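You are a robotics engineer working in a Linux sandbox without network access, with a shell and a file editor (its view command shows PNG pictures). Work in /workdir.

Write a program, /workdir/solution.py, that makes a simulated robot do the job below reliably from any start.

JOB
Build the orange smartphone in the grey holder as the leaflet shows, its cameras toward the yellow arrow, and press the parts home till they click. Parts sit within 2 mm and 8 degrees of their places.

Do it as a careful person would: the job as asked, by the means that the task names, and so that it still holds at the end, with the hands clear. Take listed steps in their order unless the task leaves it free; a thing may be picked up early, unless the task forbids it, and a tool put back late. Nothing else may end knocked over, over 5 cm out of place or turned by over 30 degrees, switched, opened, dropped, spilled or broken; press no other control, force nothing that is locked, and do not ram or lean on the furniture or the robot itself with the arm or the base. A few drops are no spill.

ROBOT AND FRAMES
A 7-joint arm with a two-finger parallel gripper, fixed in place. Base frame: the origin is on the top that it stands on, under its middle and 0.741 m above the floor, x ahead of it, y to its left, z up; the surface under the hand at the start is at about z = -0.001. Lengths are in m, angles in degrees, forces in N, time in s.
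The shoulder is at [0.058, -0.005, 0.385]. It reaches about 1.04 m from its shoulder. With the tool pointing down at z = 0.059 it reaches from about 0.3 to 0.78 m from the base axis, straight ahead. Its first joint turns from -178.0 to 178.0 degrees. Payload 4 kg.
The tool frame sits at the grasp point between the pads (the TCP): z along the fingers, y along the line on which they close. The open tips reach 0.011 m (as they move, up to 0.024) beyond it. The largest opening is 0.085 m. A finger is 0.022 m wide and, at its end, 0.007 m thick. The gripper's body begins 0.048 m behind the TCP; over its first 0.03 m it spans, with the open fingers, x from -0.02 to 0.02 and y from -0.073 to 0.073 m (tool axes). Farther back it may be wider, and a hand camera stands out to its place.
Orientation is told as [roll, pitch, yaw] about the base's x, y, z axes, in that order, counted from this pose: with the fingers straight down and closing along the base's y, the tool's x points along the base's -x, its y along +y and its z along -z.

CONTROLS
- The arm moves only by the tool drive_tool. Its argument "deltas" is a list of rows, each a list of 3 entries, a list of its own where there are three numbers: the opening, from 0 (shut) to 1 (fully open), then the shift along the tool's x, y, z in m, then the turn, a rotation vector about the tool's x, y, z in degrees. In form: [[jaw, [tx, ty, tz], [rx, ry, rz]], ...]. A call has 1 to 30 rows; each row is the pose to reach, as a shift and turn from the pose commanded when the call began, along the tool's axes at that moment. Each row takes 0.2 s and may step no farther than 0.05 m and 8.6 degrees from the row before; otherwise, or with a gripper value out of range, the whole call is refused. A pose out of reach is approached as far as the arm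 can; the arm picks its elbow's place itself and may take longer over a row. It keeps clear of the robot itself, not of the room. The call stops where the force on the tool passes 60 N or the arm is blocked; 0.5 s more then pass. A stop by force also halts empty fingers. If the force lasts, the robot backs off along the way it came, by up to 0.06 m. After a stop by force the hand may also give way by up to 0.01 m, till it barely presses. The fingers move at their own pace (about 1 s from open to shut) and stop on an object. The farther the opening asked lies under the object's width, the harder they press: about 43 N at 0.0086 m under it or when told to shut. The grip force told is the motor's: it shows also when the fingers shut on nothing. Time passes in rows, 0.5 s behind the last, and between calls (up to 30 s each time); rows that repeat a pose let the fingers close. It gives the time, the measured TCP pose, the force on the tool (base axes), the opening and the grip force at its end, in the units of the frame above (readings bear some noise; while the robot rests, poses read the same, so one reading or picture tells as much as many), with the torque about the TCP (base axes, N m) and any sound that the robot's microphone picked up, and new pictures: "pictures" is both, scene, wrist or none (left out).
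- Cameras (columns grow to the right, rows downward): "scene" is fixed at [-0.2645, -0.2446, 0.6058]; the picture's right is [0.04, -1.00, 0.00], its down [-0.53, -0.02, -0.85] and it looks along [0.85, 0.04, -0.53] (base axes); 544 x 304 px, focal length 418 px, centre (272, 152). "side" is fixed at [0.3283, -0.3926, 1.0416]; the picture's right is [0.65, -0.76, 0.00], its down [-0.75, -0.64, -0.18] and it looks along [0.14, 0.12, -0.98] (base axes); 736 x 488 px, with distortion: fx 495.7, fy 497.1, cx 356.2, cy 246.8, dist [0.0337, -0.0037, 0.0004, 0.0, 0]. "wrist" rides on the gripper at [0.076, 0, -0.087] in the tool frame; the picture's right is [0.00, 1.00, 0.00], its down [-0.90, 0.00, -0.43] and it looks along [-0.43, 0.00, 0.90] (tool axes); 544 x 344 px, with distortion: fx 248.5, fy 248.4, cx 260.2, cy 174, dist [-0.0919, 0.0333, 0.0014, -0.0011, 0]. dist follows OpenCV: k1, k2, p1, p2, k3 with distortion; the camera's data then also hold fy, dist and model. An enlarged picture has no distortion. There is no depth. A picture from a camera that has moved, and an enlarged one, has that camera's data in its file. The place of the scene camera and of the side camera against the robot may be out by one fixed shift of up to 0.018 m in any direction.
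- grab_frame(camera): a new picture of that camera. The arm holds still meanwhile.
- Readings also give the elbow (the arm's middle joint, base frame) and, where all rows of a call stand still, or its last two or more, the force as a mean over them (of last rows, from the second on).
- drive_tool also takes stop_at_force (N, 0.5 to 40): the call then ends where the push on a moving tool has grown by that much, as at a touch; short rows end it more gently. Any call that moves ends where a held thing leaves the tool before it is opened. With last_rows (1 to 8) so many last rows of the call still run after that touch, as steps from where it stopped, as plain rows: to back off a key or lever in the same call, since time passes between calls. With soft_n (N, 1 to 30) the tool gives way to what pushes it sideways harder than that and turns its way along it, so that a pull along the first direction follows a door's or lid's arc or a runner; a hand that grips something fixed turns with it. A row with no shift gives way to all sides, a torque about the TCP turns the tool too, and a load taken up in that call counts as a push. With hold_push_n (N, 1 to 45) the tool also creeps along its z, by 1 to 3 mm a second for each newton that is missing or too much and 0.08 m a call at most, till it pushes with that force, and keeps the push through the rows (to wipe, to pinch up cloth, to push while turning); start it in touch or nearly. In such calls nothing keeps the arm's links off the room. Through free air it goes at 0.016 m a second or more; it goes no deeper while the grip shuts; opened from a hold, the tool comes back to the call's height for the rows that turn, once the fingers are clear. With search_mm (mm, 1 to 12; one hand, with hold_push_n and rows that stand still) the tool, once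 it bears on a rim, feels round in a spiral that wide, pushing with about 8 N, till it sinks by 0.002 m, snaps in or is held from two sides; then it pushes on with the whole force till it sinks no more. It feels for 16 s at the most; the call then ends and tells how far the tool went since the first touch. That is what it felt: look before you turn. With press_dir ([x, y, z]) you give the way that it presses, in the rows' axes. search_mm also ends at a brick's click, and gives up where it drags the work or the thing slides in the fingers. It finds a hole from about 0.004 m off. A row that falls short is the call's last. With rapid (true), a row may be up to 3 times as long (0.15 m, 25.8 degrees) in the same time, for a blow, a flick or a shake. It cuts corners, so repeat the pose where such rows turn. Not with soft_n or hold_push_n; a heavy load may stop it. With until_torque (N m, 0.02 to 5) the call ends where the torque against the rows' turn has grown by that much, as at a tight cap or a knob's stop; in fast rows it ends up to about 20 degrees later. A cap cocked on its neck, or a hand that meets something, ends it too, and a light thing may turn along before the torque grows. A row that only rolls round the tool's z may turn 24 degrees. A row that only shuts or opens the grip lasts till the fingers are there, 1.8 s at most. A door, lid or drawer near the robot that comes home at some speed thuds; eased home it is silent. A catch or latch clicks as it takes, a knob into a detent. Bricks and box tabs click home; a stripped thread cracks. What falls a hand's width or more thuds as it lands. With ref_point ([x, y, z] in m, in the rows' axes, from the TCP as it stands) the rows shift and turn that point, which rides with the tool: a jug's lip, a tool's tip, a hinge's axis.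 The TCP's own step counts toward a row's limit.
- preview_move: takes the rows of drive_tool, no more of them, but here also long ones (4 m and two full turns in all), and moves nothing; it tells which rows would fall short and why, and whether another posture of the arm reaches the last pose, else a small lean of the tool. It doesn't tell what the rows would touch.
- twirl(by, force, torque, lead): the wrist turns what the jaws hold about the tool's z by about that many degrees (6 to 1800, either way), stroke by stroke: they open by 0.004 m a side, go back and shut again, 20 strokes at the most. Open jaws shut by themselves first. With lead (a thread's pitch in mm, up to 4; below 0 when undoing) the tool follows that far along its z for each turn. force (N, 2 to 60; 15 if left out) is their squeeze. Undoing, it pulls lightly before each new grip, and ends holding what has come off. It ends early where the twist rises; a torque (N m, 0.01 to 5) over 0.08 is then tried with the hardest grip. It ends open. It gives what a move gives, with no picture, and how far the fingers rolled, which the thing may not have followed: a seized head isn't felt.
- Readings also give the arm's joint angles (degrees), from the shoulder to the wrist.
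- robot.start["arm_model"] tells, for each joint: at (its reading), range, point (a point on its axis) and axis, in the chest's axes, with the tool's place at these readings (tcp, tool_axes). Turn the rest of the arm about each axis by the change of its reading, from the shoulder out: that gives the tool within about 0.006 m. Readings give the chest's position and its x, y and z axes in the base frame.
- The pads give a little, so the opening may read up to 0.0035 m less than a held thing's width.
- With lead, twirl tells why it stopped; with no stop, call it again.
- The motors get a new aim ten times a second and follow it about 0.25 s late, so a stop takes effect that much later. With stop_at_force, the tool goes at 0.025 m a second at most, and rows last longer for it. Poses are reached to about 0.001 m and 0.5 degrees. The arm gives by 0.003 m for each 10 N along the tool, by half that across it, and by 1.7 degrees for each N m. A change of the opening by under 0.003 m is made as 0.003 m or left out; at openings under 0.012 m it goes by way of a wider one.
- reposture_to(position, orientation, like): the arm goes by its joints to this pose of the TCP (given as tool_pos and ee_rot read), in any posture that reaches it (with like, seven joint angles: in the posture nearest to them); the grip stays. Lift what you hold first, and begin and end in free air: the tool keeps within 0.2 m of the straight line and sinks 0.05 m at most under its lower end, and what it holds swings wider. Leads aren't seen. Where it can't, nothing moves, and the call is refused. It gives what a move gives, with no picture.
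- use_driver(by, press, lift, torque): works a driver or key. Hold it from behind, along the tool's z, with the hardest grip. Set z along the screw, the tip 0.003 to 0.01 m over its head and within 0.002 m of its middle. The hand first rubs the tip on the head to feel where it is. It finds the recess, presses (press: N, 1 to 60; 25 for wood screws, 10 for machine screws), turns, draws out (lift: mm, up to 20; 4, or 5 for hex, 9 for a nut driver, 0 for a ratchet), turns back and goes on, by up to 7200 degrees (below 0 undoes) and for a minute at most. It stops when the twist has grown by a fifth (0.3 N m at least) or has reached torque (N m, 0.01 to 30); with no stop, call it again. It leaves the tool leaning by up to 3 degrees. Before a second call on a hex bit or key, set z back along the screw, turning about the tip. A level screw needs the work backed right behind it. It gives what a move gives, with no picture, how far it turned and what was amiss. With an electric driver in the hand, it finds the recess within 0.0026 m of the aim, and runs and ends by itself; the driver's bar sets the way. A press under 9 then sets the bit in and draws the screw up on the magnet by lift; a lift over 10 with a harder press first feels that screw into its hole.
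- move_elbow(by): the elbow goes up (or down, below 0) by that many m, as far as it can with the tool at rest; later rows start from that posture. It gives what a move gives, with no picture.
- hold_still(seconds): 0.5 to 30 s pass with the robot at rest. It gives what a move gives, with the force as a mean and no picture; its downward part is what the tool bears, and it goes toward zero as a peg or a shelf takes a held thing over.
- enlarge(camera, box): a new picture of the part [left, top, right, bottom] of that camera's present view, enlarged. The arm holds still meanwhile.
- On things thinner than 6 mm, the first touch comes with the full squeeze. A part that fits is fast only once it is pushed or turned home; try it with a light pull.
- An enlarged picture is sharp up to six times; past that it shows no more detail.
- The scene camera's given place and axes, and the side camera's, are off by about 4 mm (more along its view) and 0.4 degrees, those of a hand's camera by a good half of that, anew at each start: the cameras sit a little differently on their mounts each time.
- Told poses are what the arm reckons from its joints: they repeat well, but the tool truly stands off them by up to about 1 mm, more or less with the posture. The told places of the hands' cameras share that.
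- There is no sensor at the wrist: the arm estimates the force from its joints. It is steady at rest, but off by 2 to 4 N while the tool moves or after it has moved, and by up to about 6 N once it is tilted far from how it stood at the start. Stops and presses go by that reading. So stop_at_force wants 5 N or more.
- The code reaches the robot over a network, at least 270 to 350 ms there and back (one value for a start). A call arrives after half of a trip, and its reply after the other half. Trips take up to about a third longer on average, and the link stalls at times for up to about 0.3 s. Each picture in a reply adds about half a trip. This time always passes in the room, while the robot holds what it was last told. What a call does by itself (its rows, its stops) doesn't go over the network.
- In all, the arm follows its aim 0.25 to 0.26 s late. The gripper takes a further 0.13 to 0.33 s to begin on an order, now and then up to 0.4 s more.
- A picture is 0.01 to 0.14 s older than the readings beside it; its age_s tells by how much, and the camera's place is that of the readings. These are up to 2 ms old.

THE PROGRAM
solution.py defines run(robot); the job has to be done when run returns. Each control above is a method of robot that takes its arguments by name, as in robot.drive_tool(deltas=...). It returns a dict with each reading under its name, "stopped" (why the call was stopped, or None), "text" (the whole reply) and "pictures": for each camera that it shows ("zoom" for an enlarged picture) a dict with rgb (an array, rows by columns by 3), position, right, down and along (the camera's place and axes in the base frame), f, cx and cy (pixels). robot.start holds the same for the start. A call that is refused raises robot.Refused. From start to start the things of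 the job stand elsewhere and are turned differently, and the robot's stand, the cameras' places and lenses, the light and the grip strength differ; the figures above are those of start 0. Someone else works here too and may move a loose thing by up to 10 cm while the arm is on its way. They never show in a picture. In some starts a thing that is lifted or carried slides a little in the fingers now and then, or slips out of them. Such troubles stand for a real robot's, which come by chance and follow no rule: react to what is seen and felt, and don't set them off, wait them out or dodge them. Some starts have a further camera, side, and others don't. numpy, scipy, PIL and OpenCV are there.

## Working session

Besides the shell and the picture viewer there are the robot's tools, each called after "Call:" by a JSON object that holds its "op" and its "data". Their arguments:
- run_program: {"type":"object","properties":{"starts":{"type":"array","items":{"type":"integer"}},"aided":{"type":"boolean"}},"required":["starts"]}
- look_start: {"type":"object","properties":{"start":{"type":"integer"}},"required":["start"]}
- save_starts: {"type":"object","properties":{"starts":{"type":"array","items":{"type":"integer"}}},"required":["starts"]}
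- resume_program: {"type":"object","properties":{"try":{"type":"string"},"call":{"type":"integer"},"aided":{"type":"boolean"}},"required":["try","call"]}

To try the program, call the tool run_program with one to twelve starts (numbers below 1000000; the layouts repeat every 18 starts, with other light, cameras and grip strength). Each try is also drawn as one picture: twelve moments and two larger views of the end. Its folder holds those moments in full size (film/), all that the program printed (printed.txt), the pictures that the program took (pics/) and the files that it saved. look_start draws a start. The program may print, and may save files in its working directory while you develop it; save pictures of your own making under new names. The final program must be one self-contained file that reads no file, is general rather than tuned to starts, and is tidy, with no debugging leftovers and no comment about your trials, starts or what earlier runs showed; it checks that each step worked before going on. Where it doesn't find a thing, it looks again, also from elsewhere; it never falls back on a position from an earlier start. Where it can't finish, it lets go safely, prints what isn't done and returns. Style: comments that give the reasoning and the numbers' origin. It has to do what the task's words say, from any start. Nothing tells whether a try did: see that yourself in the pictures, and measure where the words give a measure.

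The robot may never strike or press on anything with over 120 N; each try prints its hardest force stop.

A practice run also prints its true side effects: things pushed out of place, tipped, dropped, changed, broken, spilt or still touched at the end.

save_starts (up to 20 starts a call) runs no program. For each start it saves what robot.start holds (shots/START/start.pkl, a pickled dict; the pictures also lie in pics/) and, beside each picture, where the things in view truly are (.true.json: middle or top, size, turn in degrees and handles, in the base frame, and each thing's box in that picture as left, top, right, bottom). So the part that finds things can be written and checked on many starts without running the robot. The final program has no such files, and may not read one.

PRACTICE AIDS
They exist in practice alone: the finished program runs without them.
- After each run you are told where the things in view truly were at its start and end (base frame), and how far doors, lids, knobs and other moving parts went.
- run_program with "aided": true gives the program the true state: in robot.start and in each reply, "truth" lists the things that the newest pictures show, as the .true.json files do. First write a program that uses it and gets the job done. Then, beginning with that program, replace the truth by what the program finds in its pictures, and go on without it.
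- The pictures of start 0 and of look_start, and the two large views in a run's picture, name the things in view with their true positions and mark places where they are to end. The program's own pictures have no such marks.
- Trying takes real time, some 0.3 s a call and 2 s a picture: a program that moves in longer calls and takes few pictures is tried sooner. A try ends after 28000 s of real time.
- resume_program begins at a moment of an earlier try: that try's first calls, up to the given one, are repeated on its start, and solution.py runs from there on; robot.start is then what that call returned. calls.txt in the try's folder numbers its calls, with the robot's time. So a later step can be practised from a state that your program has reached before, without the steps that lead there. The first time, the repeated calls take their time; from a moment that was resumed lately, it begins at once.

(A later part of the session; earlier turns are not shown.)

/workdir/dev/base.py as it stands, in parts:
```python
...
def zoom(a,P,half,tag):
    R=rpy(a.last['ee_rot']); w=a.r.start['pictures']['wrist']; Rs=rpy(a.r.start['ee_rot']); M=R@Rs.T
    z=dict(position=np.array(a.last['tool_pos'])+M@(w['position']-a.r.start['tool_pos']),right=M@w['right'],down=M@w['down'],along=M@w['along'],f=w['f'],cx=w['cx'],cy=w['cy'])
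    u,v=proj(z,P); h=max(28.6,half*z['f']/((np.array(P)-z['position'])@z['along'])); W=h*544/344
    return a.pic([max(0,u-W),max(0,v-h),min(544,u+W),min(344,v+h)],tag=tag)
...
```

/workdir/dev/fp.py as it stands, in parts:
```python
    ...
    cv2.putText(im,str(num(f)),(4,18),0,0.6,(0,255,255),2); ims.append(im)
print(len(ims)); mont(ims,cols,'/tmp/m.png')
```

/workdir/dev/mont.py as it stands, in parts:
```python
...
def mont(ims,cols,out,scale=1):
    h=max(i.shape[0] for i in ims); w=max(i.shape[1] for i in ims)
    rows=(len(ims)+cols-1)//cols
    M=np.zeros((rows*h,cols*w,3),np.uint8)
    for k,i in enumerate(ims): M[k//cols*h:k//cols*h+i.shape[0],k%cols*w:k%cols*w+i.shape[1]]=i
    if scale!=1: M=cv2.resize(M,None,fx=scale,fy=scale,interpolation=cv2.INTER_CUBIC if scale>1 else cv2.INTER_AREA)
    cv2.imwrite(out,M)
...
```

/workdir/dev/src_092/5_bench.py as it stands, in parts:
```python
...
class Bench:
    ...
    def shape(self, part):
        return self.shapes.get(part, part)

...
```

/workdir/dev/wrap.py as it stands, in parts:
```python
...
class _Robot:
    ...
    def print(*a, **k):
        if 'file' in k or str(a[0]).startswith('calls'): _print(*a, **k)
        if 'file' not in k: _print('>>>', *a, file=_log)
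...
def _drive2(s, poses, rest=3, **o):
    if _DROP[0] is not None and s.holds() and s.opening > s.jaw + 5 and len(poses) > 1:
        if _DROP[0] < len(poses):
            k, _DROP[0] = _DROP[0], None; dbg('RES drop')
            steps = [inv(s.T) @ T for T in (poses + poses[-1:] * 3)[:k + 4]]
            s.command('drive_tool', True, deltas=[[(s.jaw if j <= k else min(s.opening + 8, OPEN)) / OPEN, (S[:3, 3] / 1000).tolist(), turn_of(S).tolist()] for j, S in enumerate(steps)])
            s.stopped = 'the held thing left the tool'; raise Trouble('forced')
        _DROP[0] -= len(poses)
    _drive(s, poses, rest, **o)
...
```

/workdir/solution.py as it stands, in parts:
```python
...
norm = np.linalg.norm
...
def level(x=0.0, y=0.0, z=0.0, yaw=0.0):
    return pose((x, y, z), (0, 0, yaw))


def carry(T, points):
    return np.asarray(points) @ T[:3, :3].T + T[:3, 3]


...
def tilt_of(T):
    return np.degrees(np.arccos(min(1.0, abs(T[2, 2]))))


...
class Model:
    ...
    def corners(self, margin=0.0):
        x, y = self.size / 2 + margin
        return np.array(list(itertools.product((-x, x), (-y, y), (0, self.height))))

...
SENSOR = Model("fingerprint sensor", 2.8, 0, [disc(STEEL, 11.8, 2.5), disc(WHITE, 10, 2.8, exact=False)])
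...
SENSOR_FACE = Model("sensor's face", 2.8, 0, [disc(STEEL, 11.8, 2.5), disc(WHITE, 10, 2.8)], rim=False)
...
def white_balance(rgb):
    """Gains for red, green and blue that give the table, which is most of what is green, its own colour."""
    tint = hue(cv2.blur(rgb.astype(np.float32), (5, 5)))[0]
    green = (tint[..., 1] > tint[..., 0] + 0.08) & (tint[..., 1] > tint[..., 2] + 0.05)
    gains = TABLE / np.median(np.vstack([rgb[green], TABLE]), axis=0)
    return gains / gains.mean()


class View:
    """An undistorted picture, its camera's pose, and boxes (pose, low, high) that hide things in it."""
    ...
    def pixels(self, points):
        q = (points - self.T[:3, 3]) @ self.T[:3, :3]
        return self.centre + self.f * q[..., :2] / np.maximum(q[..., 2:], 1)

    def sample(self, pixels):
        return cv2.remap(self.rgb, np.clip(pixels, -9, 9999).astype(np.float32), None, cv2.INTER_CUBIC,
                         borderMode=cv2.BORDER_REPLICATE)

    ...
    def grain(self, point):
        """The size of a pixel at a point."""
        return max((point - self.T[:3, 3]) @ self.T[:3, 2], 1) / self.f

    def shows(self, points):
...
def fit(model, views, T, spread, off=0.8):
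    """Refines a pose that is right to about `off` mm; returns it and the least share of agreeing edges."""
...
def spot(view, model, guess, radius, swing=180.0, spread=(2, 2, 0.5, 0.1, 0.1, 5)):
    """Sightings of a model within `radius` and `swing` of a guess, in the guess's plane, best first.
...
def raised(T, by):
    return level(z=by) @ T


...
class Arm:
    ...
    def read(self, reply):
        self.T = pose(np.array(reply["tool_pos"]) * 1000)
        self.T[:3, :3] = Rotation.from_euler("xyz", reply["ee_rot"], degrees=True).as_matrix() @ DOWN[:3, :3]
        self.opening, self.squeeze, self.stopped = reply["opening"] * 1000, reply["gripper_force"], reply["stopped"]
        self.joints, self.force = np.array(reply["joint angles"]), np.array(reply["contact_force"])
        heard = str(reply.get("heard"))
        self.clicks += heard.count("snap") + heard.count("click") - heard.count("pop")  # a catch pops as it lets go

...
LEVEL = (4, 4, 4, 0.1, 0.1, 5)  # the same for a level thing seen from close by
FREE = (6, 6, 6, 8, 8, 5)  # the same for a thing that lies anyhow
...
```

```bash
cd /workdir && python3 - <<'E'
import sys,cv2,glob,json,numpy as np
sys.path.insert(0,'dev'); from mont import mont
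ims=[]
for f in sorted(glob.glob('runs/097_start206/film/*.png'))[4:]:
    im=cv2.imread(f); h,w=im.shape[:2]
    c=cv2.resize(im[int(h*.40):int(h*.68),int(w*.42):int(w*.76)],None,fx=2.5*544/w,fy=2.5*544/w,interpolation=cv2.INTER_CUBIC)
    cv2.putText(c,f.split('_')[-1],(4,18),0,.6,(0,255,255),2); ims.append(c)
mont(ims,4,'/tmp/m.png')
for n in (675,682,752,769,776,780,816): print(n,json.load(open(f'runs/097_start206/pics/{n}_zoom.json')))
E
sed -n 680,756p runs/097_start206/calls.txt | sed 's/ s / /; s/drive_tool/d/' | tr '\n' ';'; ls runs/09[0-2]* runs/08[68]* | head -30; tail -45 dev/wrap.py | head -45 | cut -c1-220
```

```text
675 {'position': [0.7601, 0.3624, 0.1603], 'right': [0.1978, -0.9803, 0.0048], 'down': [-0.8855, -0.1766, 0.4297], 'along': [-0.4203, -0.0893, -0.903], 'f': 668.9, 'cx': 276.3, 'cy': 238.5, 'age_s': 0.117}
682 {'position': [0.766, 0.3634, 0.1196], 'right': [0.1993, -0.98, -0.0038], 'down': [-0.8844, -0.1815, 0.4301], 'along': [-0.4222, -0.0825, -0.9028], 'f': 469.8, 'cx': 276.8, 'cy': 153.3, 'age_s': 0.132}
752 {'position': [0.9011, 0.376, 0.1851], 'right': [0.4217, -0.9067, 0.0044], 'down': [-0.8253, -0.3859, -0.4122], 'along': [0.3755, 0.1702, -0.911], 'f': 410.5, 'cx': 275.8, 'cy': 47.3, 'age_s': 0.128}
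769 {'position': [0.8275, 0.0259, 0.1592], 'right': [0.0315, -0.9995, 0.0021], 'down': [-0.8999, -0.0275, 0.4352], 'along': [-0.4349, -0.0156, -0.9004], 'f': 374.7, 'cx': 273.9, 'cy': 207.4, 'age_s': 0.126}
776 {'position': [0.826, 0.0248, 0.107], 'right': [0.0233, -0.9997, 0.0028], 'down': [-0.9017, -0.0198, 0.4318], 'along': [-0.4317, -0.0126, -0.9019], 'f': 251.4, 'cx': 274.1, 'cy': 175.3, 'age_s': 0.116}
780 {'position': [0.5036, 0.205, 0.1678], 'right': [-0.999, -0.0464, 0.0035], 'down': [-0.0402, 0.899, 0.4362], 'along': [-0.0234, 0.4355, -0.8998], 'f': 430.9, 'cx': 481.3, 'cy': 187.7, 'age_s': 0.114}
816 {'position': [0.6704, 0.2584, 0.1546], 'right': [-0.0454, 0.9989, -0.0012], 'down': [0.8723, 0.0402, 0.4874], 'along': [0.4869, 0.021, -0.8732], 'f': 1398.6, 'cx': 284.1, 'cy': 238.3, 'age_s': 0.129}
680 1308.5 d;681 1309.7 d;682 1311.0 d;683 1312.3 d;684 1314.3 d;685 1316.6 d;686 1317.0 enlarge;687 1325.8 d;688 1327.9 d;689 1328.3 enlarge;690 1331.2 d;691 1334.7 d;692 1336.8 d;693 1339.2 d;694 1341.3 d;695 1343.4 d;696 1345.5 d;697 1347.0 d;698 1348.7 d;699 1351.6 d;700 1360.4 d;701 1362.1 d;702 1367.2 d;703 1368.7 d;704 1371.7 d;705 1376.6 d;706 1376.9 enlarge;707 1379.9 d;708 1383.1 d;709 1385.5 d;710 1387.6 d;711 1389.2 d;712 1391.3 d;713 1391.6 enlarge;714 1394.7 d;715 1399.1 d;716 1399.5 enlarge;717 1402.3 d;718 1402.6 enlarge;719 1405.5 d;720 1408.1 d;721 1410.8 d;722 1411.2 enlarge;723 1414.0 d;724 1416.7 d;725 1417.1 enlarge;726 1418.7 d;727 1420.2 d;728 1422.1 d;729 1424.3 d;730 1424.7 enlarge;731 1427.2 d;732 1428.9 d;733 1431.9 d;734 1434.0 d;735 1438.4 d;736 1440.3 d;737 1442.6 d;738 1442.9 enlarge;739 1445.5 d;740 1447.1 d;741 1450.2 d;742 1451.5 d;743 1452.8 d;744 1454.0 d;745 1455.3 d;746 1456.6 d;747 1457.8 d;748 1459.1 d;749 1461.4 d;750 1468.5 d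;751 1472.4 d;752 1472.7 enlarge;753 1480.7 d;754 1482.3 d;755 1487.0 d;756 1488.6 d;runs/086_start133:
calls.txt
film
film.png
log.txt
printed.txt
solution.py

runs/086_start134:
calls.txt
film
film.png
log.txt
printed.txt
solution.py

runs/086_start135:
calls.txt
film
film.png
log.txt
printed.txt
solution.py

runs/086_start137:
calls.txt
film
film.png
log.txt
printed.txt
# forced drops for testing the recovery: cfg "drop" = chance per first carry
_rng = np.random.default_rng(); _DROP = [None, set()]
_drive = Arm.drive; _pick = Job.pick
def _pick2(s, step):
    _DROP[0] = None
    if step not in _DROP[1] and _rng.random() < CFG.get('drop', 0):
        _DROP[1].add(step); _DROP[0] = int(_rng.choice([_rng.integers(2, 8), _rng.integers(8, 24), _rng.integers(8, 24), _rng.integers(24, 45)]))
    _pick(s, step)
def _drive2(s, poses, rest=3, **o):
    if _DROP[0] is not None and s.holds() and s.opening > s.jaw + 5 and len(poses) > 1:
        if _DROP[0] < len(poses):
            k, _DROP[0] = _DROP[0], None; dbg('RES drop')
            steps = [inv(s.T) @ T for T in (poses + poses[-1:] * 3)[:k + 4]]
            s.command('drive_tool', True, deltas=[[(s.jaw if j <= k else min(s.opening + 8, OPEN)) / OPEN, (S[:3, 3] / 1000).tolist(), turn_of(S).tolist()] for j, S in enumerate(steps)])
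            s.stopped = 'the held thing left the tool'; raise Trouble('forced')
        _DROP[0] -= len(poses)
    _drive(s, poses, rest, **o)
if CFG.get('drop'): Arm.drive = _drive2; Job.pick = _pick2
# truth watch (aided runs only)
_JOB = []; _ji = Job.__init__; _SEEN = {}
def _ji2(s, r): _ji(s, r); _JOB[:] = [s]
Job.__init__ = _ji2
def tname(part): return next((n for n in TRUTH if all(w in n.split() for w in part.name.split())), None)
def tpose(part):
    t = TRUTH[tname(part)]; return level(*np.multiply(t['centre'][:2], 1000), t['foot_top_z'][0] * 1000, t['yaw']), t.get('tilt', 0)
def tdev(step):
    F = tpose(FRAME)[0]; S = step.seat if step.base is FRAME else next(x for x in _ALL if x.part is step.base).seat @ step.seat
    T, tilt = tpose(step.part); d = inv(F @ S) @ T
    return round(float(norm(d[:2, 3])), 1), round(float(d[2, 3]), 1), round(float(wrap(yaw_of(d), 360 / step.part.folds))) if step.part.folds else 0, tilt
def watch(things):
    if not _JOB or not tname(FRAME): return
    names = {t['name'] for t in things}
    for step in _JOB[0].built:
        if step.part is not FRAME and tname(step.part) in names:
            d = tdev(step); bad = d[0] > 2.2 or abs(d[1]) > 1.2 or abs(d[2]) > 4 or d[3] > 2
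            if bad != _SEEN.get(step, False): dbg('RES true', _N[0], step.part.name[:9], 'BAD' if bad else 'ok', d)
            _SEEN[step] = bad
_wd = Job.withdraw
def _wd2(s):
    if TRUTH and FRAME in s.at and len(s.built) > 1 and not s.hold:
        s.look_down_on(FRAME, s.at[FRAME])
        for y in (-60, 0, 60): s.arm.look(carry(s.at[FRAME], [(0, y, 0)]))
        dbg('RES true end', 'VERDICT', [(x.part.name, tname(x.part) and tdev(x)) for x in s.built if _SEEN.get(x, x.part is not FRAME)])
    _wd(s)
Job.withdraw = _wd2
```

View /tmp/m.png

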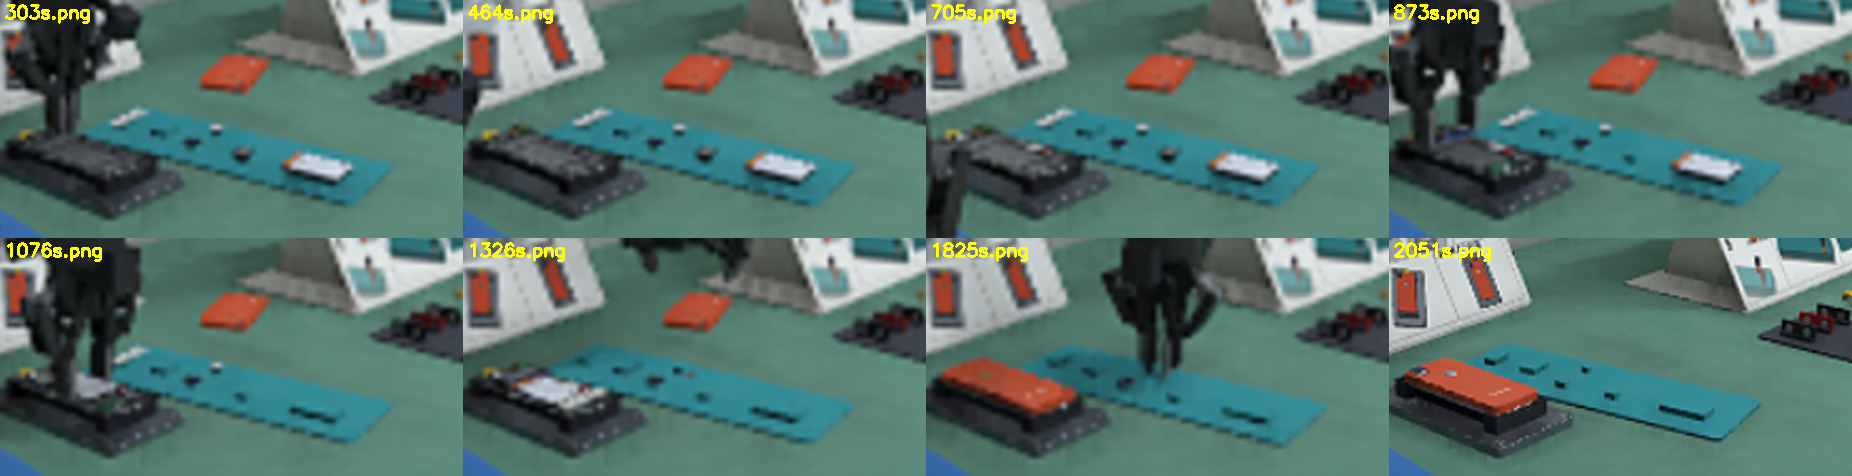

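```bash
cd /workdir && ls -d runs/*/pics | wc -l; ls -d runs/*/v | tr '\n' ' '; cat > dev/face2.py <<'E'
import sys,cv2,glob,json,numpy as np
exec(open('solution.py').read().split('# ---- DEV WRAPPER')[0])
num=lambda f:int(f.split('/')[-1].split('_')[0])
def load(f,g):
    j=json.load(open(f[:-3]+'json')); j['rgb']=cv2.imread(f)[...,::-1]; return View(j,gains=g)
bat={200:(.692,.077,.01,-16),201:(.242,-.038,.007,-123),202:(.66,.241,.006,5),203:(.211,-.025,.01,-137),204:(.236,-.026,.008,-124),205:(.539,-.38,.006,-55),206:(.732,.127,.013,12),207:(.19,-.069,.008,-128),209:(.142,-.59,.003,-89),210:(.156,-.132,.009,-136),211:(.224,-.074,.01,-125)}
for s,(x,y,z,a) in bat.items():
    d=f'runs/097_start{s}/pics'; g=white_balance(cv2.imread(d+'/000_wrist.png')[...,::-1])
    T=level(x*1e3,y*1e3,z*1e3-2.3,a)@level(38,125)
    for f in sorted(glob.glob(d+'/*zoom.png'),key=num):
        j=json.load(open(f[:-3]+'json')); q=(T[:3,3]/1e3-j['position'])@np.array([j[k] for k in('right','down','along')]).T
        u=np.array([j['cx'],j['cy']])+j['f']*q[:2]/q[2]
        if q[2]<.05 or norm(u-(272,172))>110 or q[2]*1e3/j['f']>.3: continue
        v=load(f,g); off=s==206 and num(f)>800
        S=spot(v,SENSOR,raised(T,-7*off),22,spread=LEVEL)
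        if not S: print(s,num(f),'none'); continue
        print(s,num(f),'BACK' if off else 'top ','grain %.2f score %.2f face %.2f'%(v.grain(T[:3,3]),S[0].score,fit(SENSOR_FACE,[v],S[0].T,(1,1,2,.1,.1,.1))[1]),'dz %.1f'%(S[0].T[2,3]-T[2,3]), end=' | ')
        S=spot(v,SENSOR,raised(T,-7*off),22,spread=FREE)
        print(S and 'free score %.2f tilt %.0f face %.2f'%(S[0].score,tilt_of(S[0].T),fit(SENSOR_FACE,[v],S[0].T,(1,1,2,.1,.1,.1))[1]))
E
python3 dev/face2.py
```

```text
26
runs/089_start10/v runs/089_start28/v runs/089_start46/v runs/090_start10/v runs/090_start28/v runs/091_start10/v runs/091_start28/v runs/092_start1009/v runs/092_start149/v runs/092_start153/v runs/092_start155/v runs/092_start156/v runs/092_start157/v runs/092_start158/v runs/092_start159/v runs/092_start160/v runs/092_start161/v runs/092_start162/v runs/092_start76/v runs/093_start10/v runs/093_start28/v runs/094_start10/v runs/094_start28/v runs/095_start10/v runs/095_start28/v runs/096_start28/v 200 73 top  grain 0.27 score 1.00 face 1.00 dz -5.2 | free score 1.00 tilt 3 face 1.00
200 1379 top  grain 0.12 score 1.00 face 1.00 dz -3.3 | free score 1.00 tilt 1 face 1.00
200 1385 top  grain 0.15 score 0.45 face 0.64 dz -0.8 | free score 0.53 tilt 8 face 0.93
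201 87 top  grain 0.27 score 1.00 face 0.54 dz -4.4 | free score 1.00 tilt 2 face 0.59
201 838 top  grain 0.12 score 1.00 face 0.00 dz -4.9 | free score 1.00 tilt 0 face 0.00
201 846 top  grain 0.15 score 0.46 face 1.00 dz -2.3 | free score 0.51 tilt 5 face 1.00
202 88 top  grain 0.27 score 1.00 face 1.00 dz -1.7 | free score 1.00 tilt 2 face 1.00
202 901 top  grain 0.12 score 1.00 face 1.00 dz -0.8 | free score 1.00 tilt 1 face 1.00
202 910 top  grain 0.16 score 0.52 face 0.70 dz -0.7 | free score 0.61 tilt 5 face 0.83
203 93 top  grain 0.26 score 1.00 face 0.56 dz 2.0 | free score 1.00 tilt 1 face 0.60
203 846 top  grain 0.12 score 1.00 face 0.33 dz 0.4 | free score 1.00 tilt 0 face 0.23
203 852 top  grain 0.16 score 0.55 face 1.00 dz 0.7 | free score 0.54 tilt 0 face 1.00
204 88 top  grain 0.26 score 0.99 face 1.00 dz 0.6 | free score 0.99 tilt 1 face 1.00
204 909 top  grain 0.12 score 0.99 face 0.16 dz -0.2 | free score 0.99 tilt 0 face 0.16
204 916 top  grain 0.16 score 0.56 face 1.00 dz -0.2 | free score 0.56 tilt 0 face 1.00
205 49 top  grain 0.25 score 1.00 face 0.93 dz -1.2 | free score 1.00 tilt 1 face 0.93
205 836 top  grain 0.12 score 1.00 face 1.00 dz 2.2 | free score 1.00 tilt 2 face 1.00
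205 838 top  grain 0.12 score 1.00 face 1.00 dz 2.1 | free score 1.00 tilt 2 face 1.00
205 844 top  grain 0.15 score 0.56 face 1.00 dz -0.5 | free score 0.63 tilt 1 face 1.00
206 77 top  grain 0.26 score 1.00 face 1.00 dz 1.3 | free score 1.00 tilt 6 face 1.00
206 816 BACK grain 0.12 score 1.00 face 1.00 dz -7.3 | free score 0.97 tilt 4 face 0.09
206 827 BACK grain 0.27 score 1.00 face 0.00 dz -8.6 | free score 1.00 tilt 8 face 0.13
206 829 BACK grain 0.12 score 0.99 face 0.80 dz -7.1 | free score 0.99 tilt 2 face 0.00
206 841 BACK grain 0.12 score 0.99 face 0.00 dz -7.0 | free score 0.99 tilt 2 face 0.00
206 859 BACK grain 0.12 score 0.99 face 0.00 dz -7.0 | free score 0.96 tilt 2 face 0.00
206 871 BACK grain 0.12 score 0.99 face 0.00 dz -7.1 | free score 0.99 tilt 2 face 0.00
206 880 BACK grain 0.26 score 1.00 face 0.00 dz -9.1 | free score 1.00 tilt 8 face 0.07
206 882 BACK grain 0.12 score 0.99 face 0.00 dz -7.0 | free score 0.99 tilt 2 face 0.00
206 898 BACK grain 0.12 score 0.99 face 0.83 dz -7.2 | free score 0.99 tilt 2 face 0.00
206 913 BACK grain 0.12 score 0.99 face 0.83 dz -7.2 | free score 0.99 tilt 2 face 0.00
206 940 BACK grain 0.28 score 1.00 face 0.00 dz -8.8 | free score 1.00 tilt 8 face 0.00
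206 991 BACK grain 0.26 score 1.00 face 0.00 dz -8.8 | free score 1.00 tilt 9 face 0.00
206 1007 BACK grain 0.12 score 0.99 face 0.00 dz -7.2 | free score 0.99 tilt 2 face 0.00
206 1023 BACK grain 0.11 score 1.00 face 0.90 dz -7.2 | free score 0.97 tilt 2 face 0.97
206 1031 BACK grain 0.14 score 0.56 face 0.00 dz -5.4 | free score 0.56 tilt 5 face 0.00
207 83 top  grain 0.27 score 1.00 face 0.00 dz -1.1 | free score 1.00 tilt 1 face 0.00
207 866 top  grain 0.12 score 1.00 face 0.00 dz -2.1 | free score 1.00 tilt 0 face 0.00
207 868 top  grain 0.12 score 1.00 face 0.00 dz -1.9 | free score 1.00 tilt 3 face 0.82
207 874 top  grain 0.15 score 0.34 face 1.00 dz -1.9 | free score 0.46 tilt 6 face 1.00
209 68 top  grain 0.26 score 1.00 face 1.00 dz 0.4 | free score 1.00 tilt 5 face 1.00
209 807 top  grain 0.12 score 1.00 face 1.00 dz 2.1 | free score 1.00 tilt 1 face 1.00
209 814 top  grain 0.15 score 0.50 face 1.00 dz -0.8 | free score 0.55 tilt 0 face 1.00
210 102 top  grain 0.27 score 1.00 face 0.00 dz 1.0 | free score 1.00 tilt 1 face 0.00
210 884 top  grain 0.12 score 0.99 face 0.00 dz -0.9 | free score 0.99 tilt 0 face 0.00
210 893 top  grain 0.16 score 0.64 face 1.00 dz 0.0 | free score 0.67 tilt 2 face 1.00
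211 93 top  grain 0.27 score 1.00 face 0.00 dz 3.1 | free score 1.00 tilt 2 face 0.00
211 770 top  grain 0.12 score 1.00 face 0.00 dz 1.7 | free score 1.00 tilt 0 face 0.00
211 777 top  grain 0.16 score 0.57 face 1.00 dz -3.1 | free score 0.59 tilt 6 face 0.00
```

```bash
cd /workdir && cat > dev/face3.py <<'E'
import sys,cv2,glob,json,pickle,re,numpy as np
sys.path.insert(0,'dev'); from mont import mont
exec(open('solution.py').read().split('# ---- DEV WRAPPER')[0])
num=lambda f:int(f.split('/')[-1].split('_')[0])
def load(f,g):
    j=json.load(open(f[:-3]+'json')); j['rgb']=cv2.imread(f)[...,::-1]; return View(j,gains=g)
bat={200:(.692,.077,.01,-16),201:(.242,-.038,.007,-123),202:(.66,.241,.006,5),203:(.211,-.025,.01,-137),204:(.236,-.026,.008,-124),205:(.539,-.38,.006,-55),206:(.732,.127,.013,12),207:(.19,-.069,.008,-128),209:(.142,-.59,.003,-89),210:(.156,-.132,.009,-136),211:(.224,-.074,.01,-125)}
ends={200:(.606,.191,.023,-11),201:(.39,.014,.02,-124),202:(.528,.354,.019,7),203:(.368,-.024,.023,-133),204:(.383,.036,.02,-124),205:(.591,-.189,.019,-44),206:(.576,.285,.026,3),207:(.385,-.068,.021,-136),209:(.299,-.474,.016,-90),210:(.331,-.125,.021,-137),211:(.374,-.039,.023,-126)}
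D=[]
for s in bat:
  d=f'runs/097_start{s}/pics'; g=white_balance(cv2.imread(d+'/000_wrist.png')[...,::-1])
  for kind,(x,y,z,a),loc in (('stand',bat[s],level(38,125,-2.3)),('seat',ends[s],level(0,26,9))):
    T=level(x*1e3,y*1e3,z*1e3,a)@loc
    for f in sorted(glob.glob(d+'/*zoom.png'),key=num)[0 if kind=='stand' else -14:]:
        j=json.load(open(f[:-3]+'json')); q=(T[:3,3]/1e3-j['position'])@np.array([j[k] for k in('right','down','along')]).T
        u=np.array([j['cx'],j['cy']])+j['f']*q[:2]/q[2]
        if q[2]<.05 or abs(u-(272,172)).max()>200 or q[2]*1e3/j['f']>.3: continue
        v=load(f,g); off=s==206 and num(f)>800
        S=spot(v,SENSOR,raised(T,-7*(off and kind=='stand')),22,spread=FREE)
        if S and S[0].score>.8 and v.shows(carry(S[0].T,SENSOR.corners())).all(): D.append((f'{s}:{num(f)}',off,v,S[0].T))
for d in glob.glob('runs/092_start*'):
    log=open(d+'/log.txt').read()
    for part in log.split('RES ====== ')[1:]:
        if part.startswith('fingerprint'):
            for n,p in re.findall(r'RES examine (\d+) \d (\[.*\])',part):
                v=View.__new__(View); v.__dict__=pickle.load(open(f'{d}/v/{n}.pkl','rb')); v.rgb=v.rgb.astype(np.float32); p=eval(p)
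                S=spot(v,SENSOR,level(*p[:3]),5,spread=FREE)
                if S: D.append((d[14:]+':'+n,False,v,S[0].T))
pickle.dump([(n,o,v.__dict__,T) for n,o,v,T in D],open('/tmp/face.pk','wb')); print(len(D))
E
python3 dev/face3.py; cat > dev/face4.py <<'E'
import sys,cv2,pickle,numpy as np
sys.path.insert(0,'dev'); from mont import mont
exec(open('solution.py').read().split('# ---- DEV WRAPPER')[0])
ims=[]; rows=[]
for n,o,d,T in pickle.load(open('/tmp/face.pk','rb')):
    v=View.__new__(View); v.__dict__=d
    t=np.linspace(0,2*np.pi,72,endpoint=False)
    def ring(rs): return np.log(np.maximum(v.sample(v.pixels(carry(T,np.dstack([np.outer(rs,np.cos(t)),np.outer(rs,np.sin(t)),np.full((len(rs),72),2.65)])))),0)+15)
    a,b,c=ring([3.7,4.5,5.3])
    m=np.median(b-c,0); m2=np.median(norm(b-c,axis=1)); m0=np.median(norm(a-b,axis=1))
    rows.append((o,norm(m),n,v.grain(T[:3,3]),m,m[0]-m[2],m2,m0,np.exp(b.mean())-15))
    P=ring(np.arange(3.5,6.5,.04)); P=np.clip((P-np.median(b,0))*700+128,0,255).astype(np.uint8)[...,::-1]
    P=cv2.resize(P,(180,100),interpolation=cv2.INTER_NEAREST); cv2.putText(P,n+' B'*o,(2,14),0,.5,(0,255,255),1); P[50,:8]=255; ims.append(P)
for r in sorted(rows,key=lambda r:r[:2]):
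    if r[0] or r[1]<.13: print('BACK' if r[0] else 'top ','%.3f %s g%.2f'%r[1:4],r[4].round(3),'warm %.3f abs %.3f noise %.3f L %.0f'%r[5:])
mont(ims,10,'/tmp/m.png')
E
python3 dev/face4.py
```

```text
103
top  0.008 209:818 g0.17 [-0.004 -0.007 -0.001] warm -0.003 abs 0.051 noise 0.036 L 56
top  0.017 201:838 g0.12 [ 0.01   0.005 -0.013] warm 0.023 abs 0.055 noise 0.008 L 190
top  0.019 211:770 g0.12 [ 0.011  0.003 -0.016] warm 0.027 abs 0.047 noise 0.005 L 217
top  0.019 207:866 g0.12 [ 0.004 -0.002 -0.019] warm 0.023 abs 0.052 noise 0.008 L 163
top  0.022 200:1431 g0.14 [ 0.017  0.011 -0.009] warm 0.026 abs 0.095 noise 0.009 L 204
top  0.027 153:805 g0.12 [0.023 0.015 0.001] warm 0.021 abs 0.046 noise 0.012 L 203
top  0.029 210:102 g0.27 [0.026 0.013 0.   ] warm 0.026 abs 0.033 noise 0.007 L 197
top  0.030 203:856 g0.17 [-0.012 -0.023 -0.015] warm 0.003 abs 0.080 noise 0.037 L 66
top  0.035 157:699 g0.12 [-0.006 -0.015 -0.031] warm 0.025 abs 0.044 noise 0.013 L 164
top  0.046 203:846 g0.12 [ 0.005 -0.009 -0.045] warm 0.050 abs 0.051 noise 0.011 L 208
top  0.052 203:93 g0.26 [0.042 0.03  0.003] warm 0.039 abs 0.052 noise 0.013 L 205
top  0.053 207:83 g0.27 [0.041 0.029 0.018] warm 0.023 abs 0.052 noise 0.006 L 177
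top  0.057 161:1027 g0.12 [-0.016 -0.025 -0.048] warm 0.032 abs 0.055 noise 0.006 L 196
top  0.061 202:36 g0.29 [-0.036 -0.034 -0.034] warm -0.002 abs 0.060 noise 0.014 L 243
top  0.066 159:775 g0.12 [-0.02  -0.029 -0.055] warm 0.036 abs 0.065 noise 0.013 L 196
top  0.066 149:761 g0.12 [-0.021 -0.031 -0.054] warm 0.033 abs 0.069 noise 0.015 L 165
top  0.066 202:88 g0.27 [-0.039 -0.037 -0.039] warm -0.000 abs 0.065 noise 0.006 L 243
top  0.067 200:73 g0.27 [-0.022 -0.036 -0.052] warm 0.029 abs 0.067 noise 0.006 L 216
top  0.078 205:49 g0.26 [0.055 0.044 0.034] warm 0.022 abs 0.080 noise 0.007 L 222
top  0.078 205:32 g0.25 [0.055 0.046 0.032] warm 0.024 abs 0.079 noise 0.007 L 231
top  0.081 202:962 g0.15 [-0.039 -0.046 -0.055] warm 0.015 abs 0.082 noise 0.008 L 215
top  0.083 156:751 g0.12 [-0.039 -0.043 -0.059] warm 0.020 abs 0.082 noise 0.015 L 189
top  0.090 211:93 g0.27 [0.059 0.05  0.046] warm 0.013 abs 0.091 noise 0.004 L 242
top  0.091 153:803 g0.12 [-0.043 -0.05  -0.063] warm 0.020 abs 0.091 noise 0.013 L 189
top  0.096 155:787 g0.12 [-0.045 -0.049 -0.069] warm 0.024 abs 0.096 noise 0.006 L 188
top  0.109 158:830 g0.12 [-0.048 -0.059 -0.079] warm 0.031 abs 0.110 noise 0.011 L 188
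top  0.111 201:868 g0.15 [0.074 0.066 0.05 ] warm 0.025 abs 0.112 noise 0.007 L 197
top  0.117 207:868 g0.12 [0.079 0.068 0.054] warm 0.025 abs 0.117 noise 0.007 L 159
top  0.118 201:87 g0.28 [0.08  0.066 0.057] warm 0.023 abs 0.118 noise 0.006 L 190
top  0.129 203:863 g0.17 [-0.069 -0.085 -0.069] warm 0.000 abs 0.125 noise 0.059 L 64
top  0.130 203:859 g0.17 [-0.068 -0.085 -0.071] warm 0.002 abs 0.167 noise 0.049 L 64
BACK 0.004 206:859 g0.12 [-0.    -0.003 -0.002] warm 0.002 abs 0.027 noise 0.013 L 154
BACK 0.004 206:898 g0.12 [ 0.001 -0.004 -0.002] warm 0.003 abs 0.033 noise 0.017 L 138
BACK 0.005 206:816 g0.12 [0.003 0.001 0.003] warm 0.000 abs 0.010 noise 0.010 L 234
BACK 0.005 206:969 g0.12 [-0.002 -0.003 -0.002] warm -0.000 abs 0.027 noise 0.016 L 139
BACK 0.005 206:1003 g0.12 [ 0.003 -0.004 -0.001] warm 0.005 abs 0.026 noise 0.019 L 135
BACK 0.005 206:1007 g0.13 [0.005 0.003 0.   ] warm 0.004 abs 0.025 noise 0.014 L 144
BACK 0.006 206:857 g0.25 [ 0.002 -0.004 -0.003] warm 0.005 abs 0.017 noise 0.010 L 214
BACK 0.006 206:911 g0.26 [ 0.004 -0.004 -0.002] warm 0.007 abs 0.017 noise 0.009 L 200
BACK 0.006 206:871 g0.12 [-0.    -0.005 -0.004] warm 0.004 abs 0.027 noise 0.014 L 150
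BACK 0.007 206:942 g0.12 [ 0.001 -0.006 -0.003] warm 0.003 abs 0.023 noise 0.017 L 137
BACK 0.007 206:967 g0.25 [-0.    -0.007 -0.002] warm 0.002 abs 0.019 noise 0.011 L 213
BACK 0.007 206:982 g0.12 [ 0.001 -0.005 -0.005] warm 0.006 abs 0.027 noise 0.013 L 155
BACK 0.008 206:882 g0.12 [-0.002 -0.005 -0.006] warm 0.005 abs 0.029 noise 0.017 L 137
BACK 0.009 206:1020 g0.25 [ 0.003 -0.006 -0.005] warm 0.008 abs 0.023 noise 0.011 L 191
BACK 0.009 206:929 g0.12 [-0.003 -0.006 -0.005] warm 0.002 abs 0.031 noise 0.014 L 156
BACK 0.010 206:954 g0.12 [ 0.002 -0.007 -0.007] warm 0.008 abs 0.026 noise 0.015 L 141
BACK 0.010 206:829 g0.12 [-0.002 -0.008 -0.006] warm 0.004 abs 0.027 noise 0.016 L 155
BACK 0.010 206:880 g0.27 [ 0.009 -0.005 -0.001] warm 0.010 abs 0.024 noise 0.012 L 163
BACK 0.011 206:1023 g0.12 [-0.003 -0.006 -0.008] warm 0.005 abs 0.026 noise 0.015 L 148
BACK 0.011 206:913 g0.12 [-0.001 -0.009 -0.007] warm 0.005 abs 0.028 noise 0.014 L 155
BACK 0.011 206:993 g0.12 [-0.001 -0.009 -0.007] warm 0.006 abs 0.029 noise 0.016 L 152
BACK 0.011 206:939 g0.27 [ 0.01  -0.004 -0.005] warm 0.014 abs 0.029 noise 0.013 L 163
BACK 0.012 206:841 g0.12 [ 0.001 -0.01  -0.006] warm 0.007 abs 0.025 noise 0.014 L 162
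BACK 0.012 206:940 g0.28 [ 0.007 -0.007 -0.006] warm 0.013 abs 0.025 noise 0.010 L 176
BACK 0.012 206:991 g0.27 [ 0.005 -0.009 -0.006] warm 0.011 abs 0.025 noise 0.012 L 165
BACK 0.014 206:827 g0.27 [ 0.011 -0.007 -0.006] warm 0.017 abs 0.028 noise 0.013 L 179
BACK 0.017 206:917 g0.13 [-0.008 -0.012 -0.009] warm 0.001 abs 0.023 noise 0.017 L 157
BACK 0.038 206:1043 g0.15 [-0.033  0.009  0.017] warm -0.049 abs 0.050 noise 0.014 L 152
```

View /tmp/m.png

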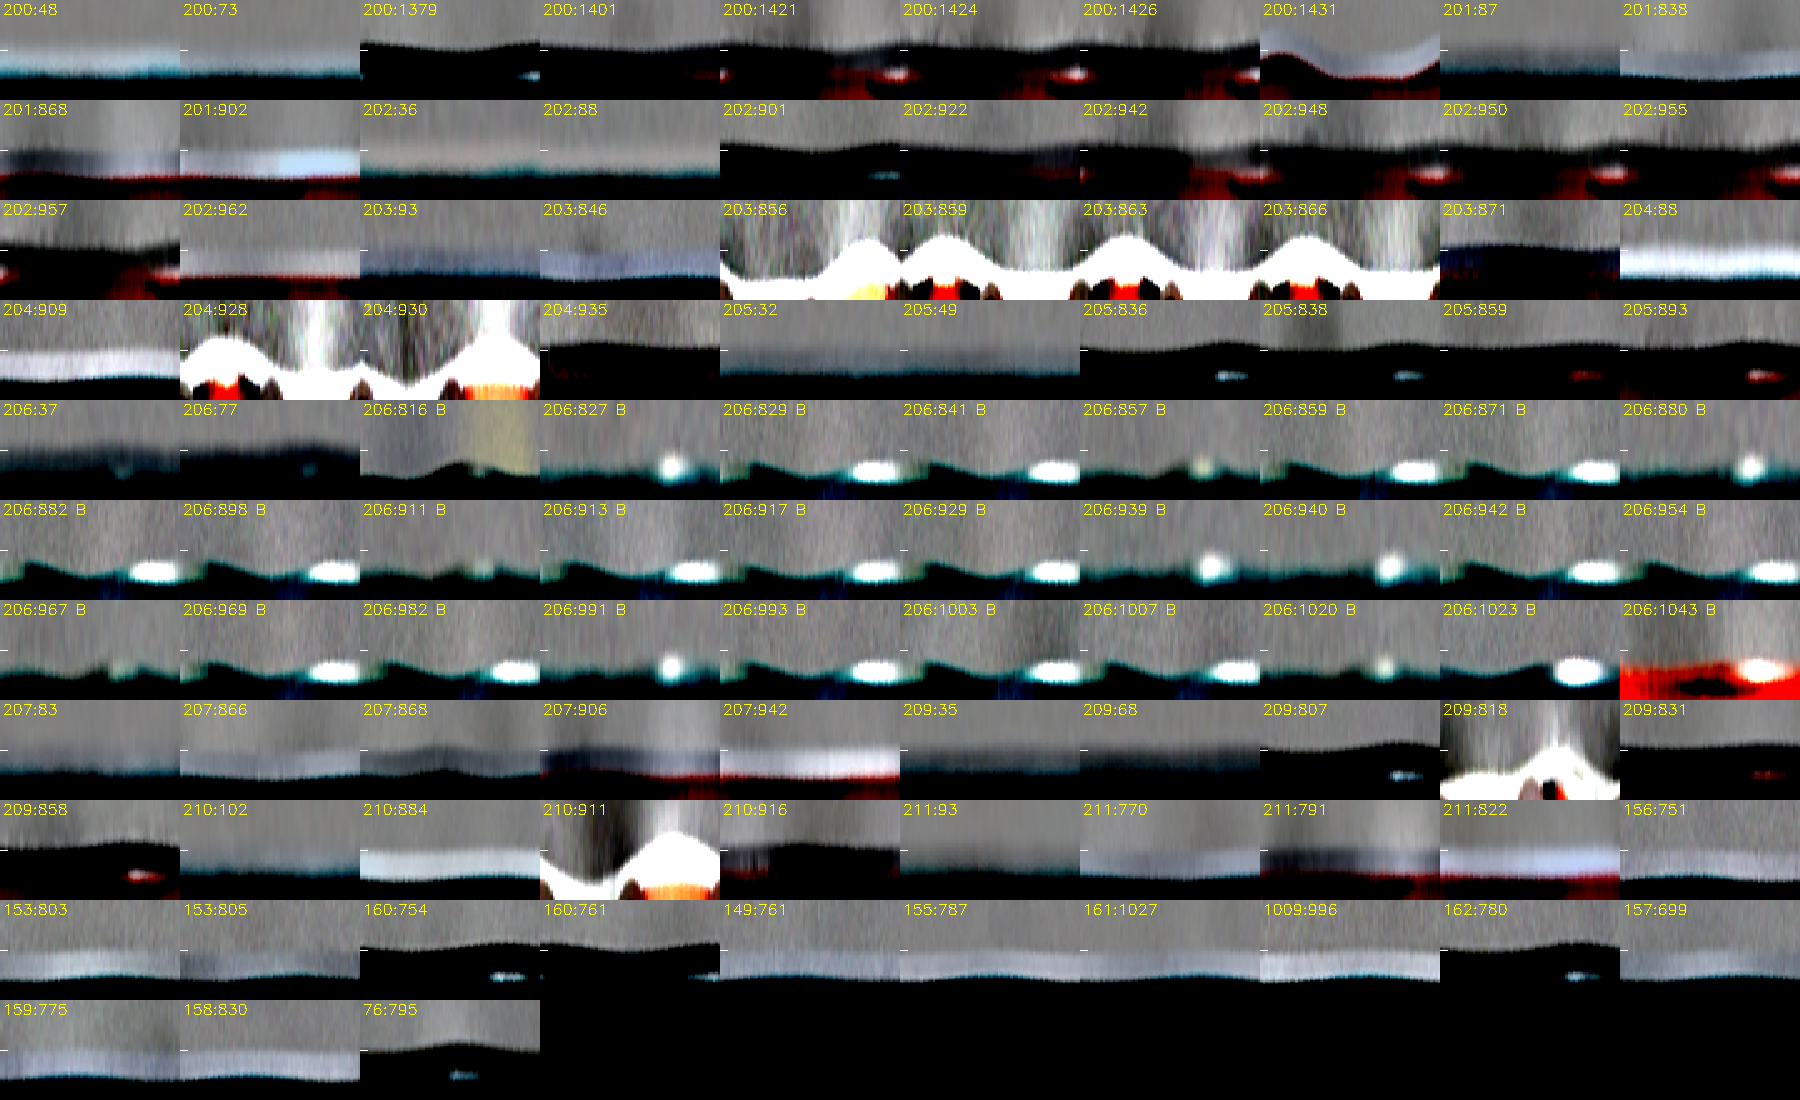

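```bash
cd /workdir && cat > dev/face5.py <<'E'
import sys,cv2,pickle,numpy as np
exec(open('solution.py').read().split('# ---- DEV WRAPPER')[0])
D=[]
for n,o,d,T in pickle.load(open('/tmp/face.pk','rb')):
    v=View.__new__(View); v.__dict__=d
    if n not in '203:856 203:859 203:863 203:866 204:928 204:930 209:818 210:911'.split(): D.append((n,o,v,T))
t=np.linspace(0,2*np.pi,144,endpoint=False)
def ring(v,T,rs): return np.log(np.maximum(v.sample(v.pixels(carry(T,np.dstack([np.outer(rs,np.cos(t)),np.outer(rs,np.sin(t)),np.full((len(rs),144),2.65)])))),0)+15)
res=[]
for a in (4.5,4.7):
  for b in (5.1,5.2,5.3):
    for q in (25,50):
      for sec in (12,24):
        m=[]
        for n,o,v,T in D:
            x,y=ring(v,T,[a,b]); m.append(np.percentile(norm((x-y).reshape(sec,-1,3).mean(1),axis=1),q))
        m=np.array(m); o=np.array([d[1] for d in D]); close=np.array([d[2].grain(d[3][:3,3])<.2 for d in D])
        print(a,b,q,sec,'close top',np.sort(m[~o&close])[:3].round(3),'back',np.sort(m[o&close])[-3:].round(3),'| far top',np.sort(m[~o&~close])[:2].round(3),'back',np.sort(m[o&~close])[-2:].round(3))
E
python3 dev/face5.py; grep -h -A60 "====== fingerprint" runs/092*/log.txt | grep -c snap; for d in runs/092* runs/086* runs/084*; do python3 - $d <<'E'
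import sys,re
log=open(sys.argv[1]+'/log.txt').read()
out=[]
for p in log.split('RES ====== ')[1:]:
    name=p.split(' call')[0]
    s=[l.split()[1].split('<')[1] for l in p.split('\n') if 'snap' in l and l[0].isdigit()]
    if s!=['press'] and name not in('frame','headphone jack','earpiece','vibration motor','memory card reader','sim reader','loudspeaker') and '<press' in p: out.append((name,s))
print(sys.argv[1][5:],out)
E
done
```

```text
4.5 5.1 25 12 close top [0.017 0.021 0.021] back [0.006 0.006 0.009] | far top [0.015 0.028] back [0.007 0.009]
4.5 5.1 25 24 close top [0.016 0.018 0.019] back [0.007 0.009 0.01 ] | far top [0.015 0.024] back [0.009 0.01 ]
4.5 5.1 50 12 close top [0.029 0.032 0.033] back [0.009 0.01  0.011] | far top [0.02  0.037] back [0.012 0.012]
4.5 5.1 50 24 close top [0.031 0.032 0.033] back [0.012 0.014 0.014] | far top [0.022 0.04 ] back [0.013 0.013]
4.5 5.2 25 12 close top [0.024 0.027 0.03 ] back [0.007 0.008 0.015] | far top [0.018 0.031] back [0.013 0.015]
4.5 5.2 25 24 close top [0.023 0.026 0.027] back [0.008 0.009 0.016] | far top [0.019 0.027] back [0.013 0.014]
4.5 5.2 50 12 close top [0.039 0.04  0.043] back [0.011 0.012 0.024] | far top [0.029 0.043] back [0.014 0.016]
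4.5 5.2 50 24 close top [0.04  0.04  0.043] back [0.014 0.014 0.025] | far top [0.026 0.046] back [0.017 0.017]
4.5 5.3 25 12 close top [0.027 0.028 0.031] back [0.012 0.016 0.035] | far top [0.024 0.036] back [0.013 0.017]
4.5 5.3 25 24 close top [0.026 0.029 0.031] back [0.012 0.014 0.033] | far top [0.025 0.033] back [0.015 0.019]
4.5 5.3 50 12 close top [0.039 0.046 0.046] back [0.018 0.021 0.05 ] | far top [0.034 0.052] back [0.02  0.023]
4.5 5.3 50 24 close top [0.04  0.041 0.046] back [0.023 0.027 0.048] | far top [0.036 0.05 ] back [0.023 0.025]
4.7 5.1 25 12 close top [0.017 0.019 0.021] back [0.007 0.008 0.009] | far top [0.014 0.023] back [0.008 0.008]
4.7 5.1 25 24 close top [0.018 0.019 0.019] back [0.008 0.008 0.01 ] | far top [0.013 0.022] back [0.007 0.008]
4.7 5.1 50 12 close top [0.028 0.03  0.031] back [0.009 0.01  0.012] | far top [0.018 0.029] back [0.011 0.012]
4.7 5.1 50 24 close top [0.03  0.03  0.031] back [0.012 0.012 0.012] | far top [0.018 0.032] back [0.011 0.013]
4.7 5.2 25 12 close top [0.019 0.022 0.026] back [0.008 0.008 0.016] | far top [0.017 0.026] back [0.012 0.012]
4.7 5.2 25 24 close top [0.023 0.024 0.025] back [0.009 0.009 0.016] | far top [0.016 0.025] back [0.012 0.012]
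4.7 5.2 50 12 close top [0.038 0.039 0.042] back [0.012 0.013 0.022] | far top [0.025 0.036] back [0.015 0.015]
4.7 5.2 50 24 close top [0.037 0.038 0.041] back [0.013 0.013 0.025] | far top [0.023 0.038] back [0.016 0.017]
4.7 5.3 25 12 close top [0.024 0.029 0.03 ] back [0.011 0.011 0.034] | far top [0.021 0.028] back [0.014 0.015]
4.7 5.3 25 24 close top [0.027 0.028 0.031] back [0.011 0.012 0.035] | far top [0.02  0.028] back [0.015 0.018]
4.7 5.3 50 12 close top [0.042 0.042 0.045] back [0.018 0.018 0.049] | far top [0.03  0.041] back [0.02  0.021]
4.7 5.3 50 24 close top [0.042 0.042 0.044] back [0.022 0.023 0.049] | far top [0.03 0.04] back [0.024 0.026]
10
092_start1009 []
092_start149 []
092_start153 []
092_start155 [('battery', ['press', 'press', 'press']), ('fingerprint sensor', ['touch'])]
092_start156 [('rear camera', ['touch']), ('large shield', ['touch']), ('fingerprint sensor', ['touch']), ('camera glass', ['touch'])]
092_start157 [('small shield', ['touch']), ('large shield', ['touch'])]
092_start158 [('camera glass', ['touch'])]
092_start159 []
092_start160 [('battery', ['press', 'press']), ('fingerprint sensor', ['touch'])]
092_start161 []
092_start162 []
092_start76 [('battery', ['press', 'press']), ('fingerprint sensor', ['touch'])]
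086_start133 [('orange cover', [])]
086_start134 [('large shield', ['touch'])]
086_start135 [('camera glass', ['touch'])]
086_start137 []
086_start138 [('rear camera', ['touch']), ('small shield', ['touch'])]
086_start139 [('front camera', ['touch']), ('small shield', ['touch']), ('camera glass', ['touch'])]
086_start140 []
086_start141 []
086_start143 [('battery', ['press', 'press']), ('fingerprint sensor', ['touch']), ('camera glass', ['touch'])]
086_start144 [('battery', ['press', 'press'])]
086_start145 [('front camera', ['touch'])]
086_start146 [('battery', ['press', 'press'])]
084_start113 [('front camera', ['touch']), ('small shield', ['nudge'])]
084_start114 []
084_start115 [('fingerprint sensor', ['touch'])]
084_start116 []
084_start117 [('front camera', ['touch'])]
084_start119 [('large shield', ['touch']), ('fingerprint sensor', ['touch'])]
084_start120 [('large shield', ['touch']), ('small shield', ['touch'])]
084_start121 [('large shield', ['touch']), ('fingerprint sensor', ['touch'])]
084_start122 [('fingerprint sensor', ['touch'])]
084_start123 [('front camera', ['touch']), ('camera glass', ['touch'])]
084_start124 []
084_start125 []
```

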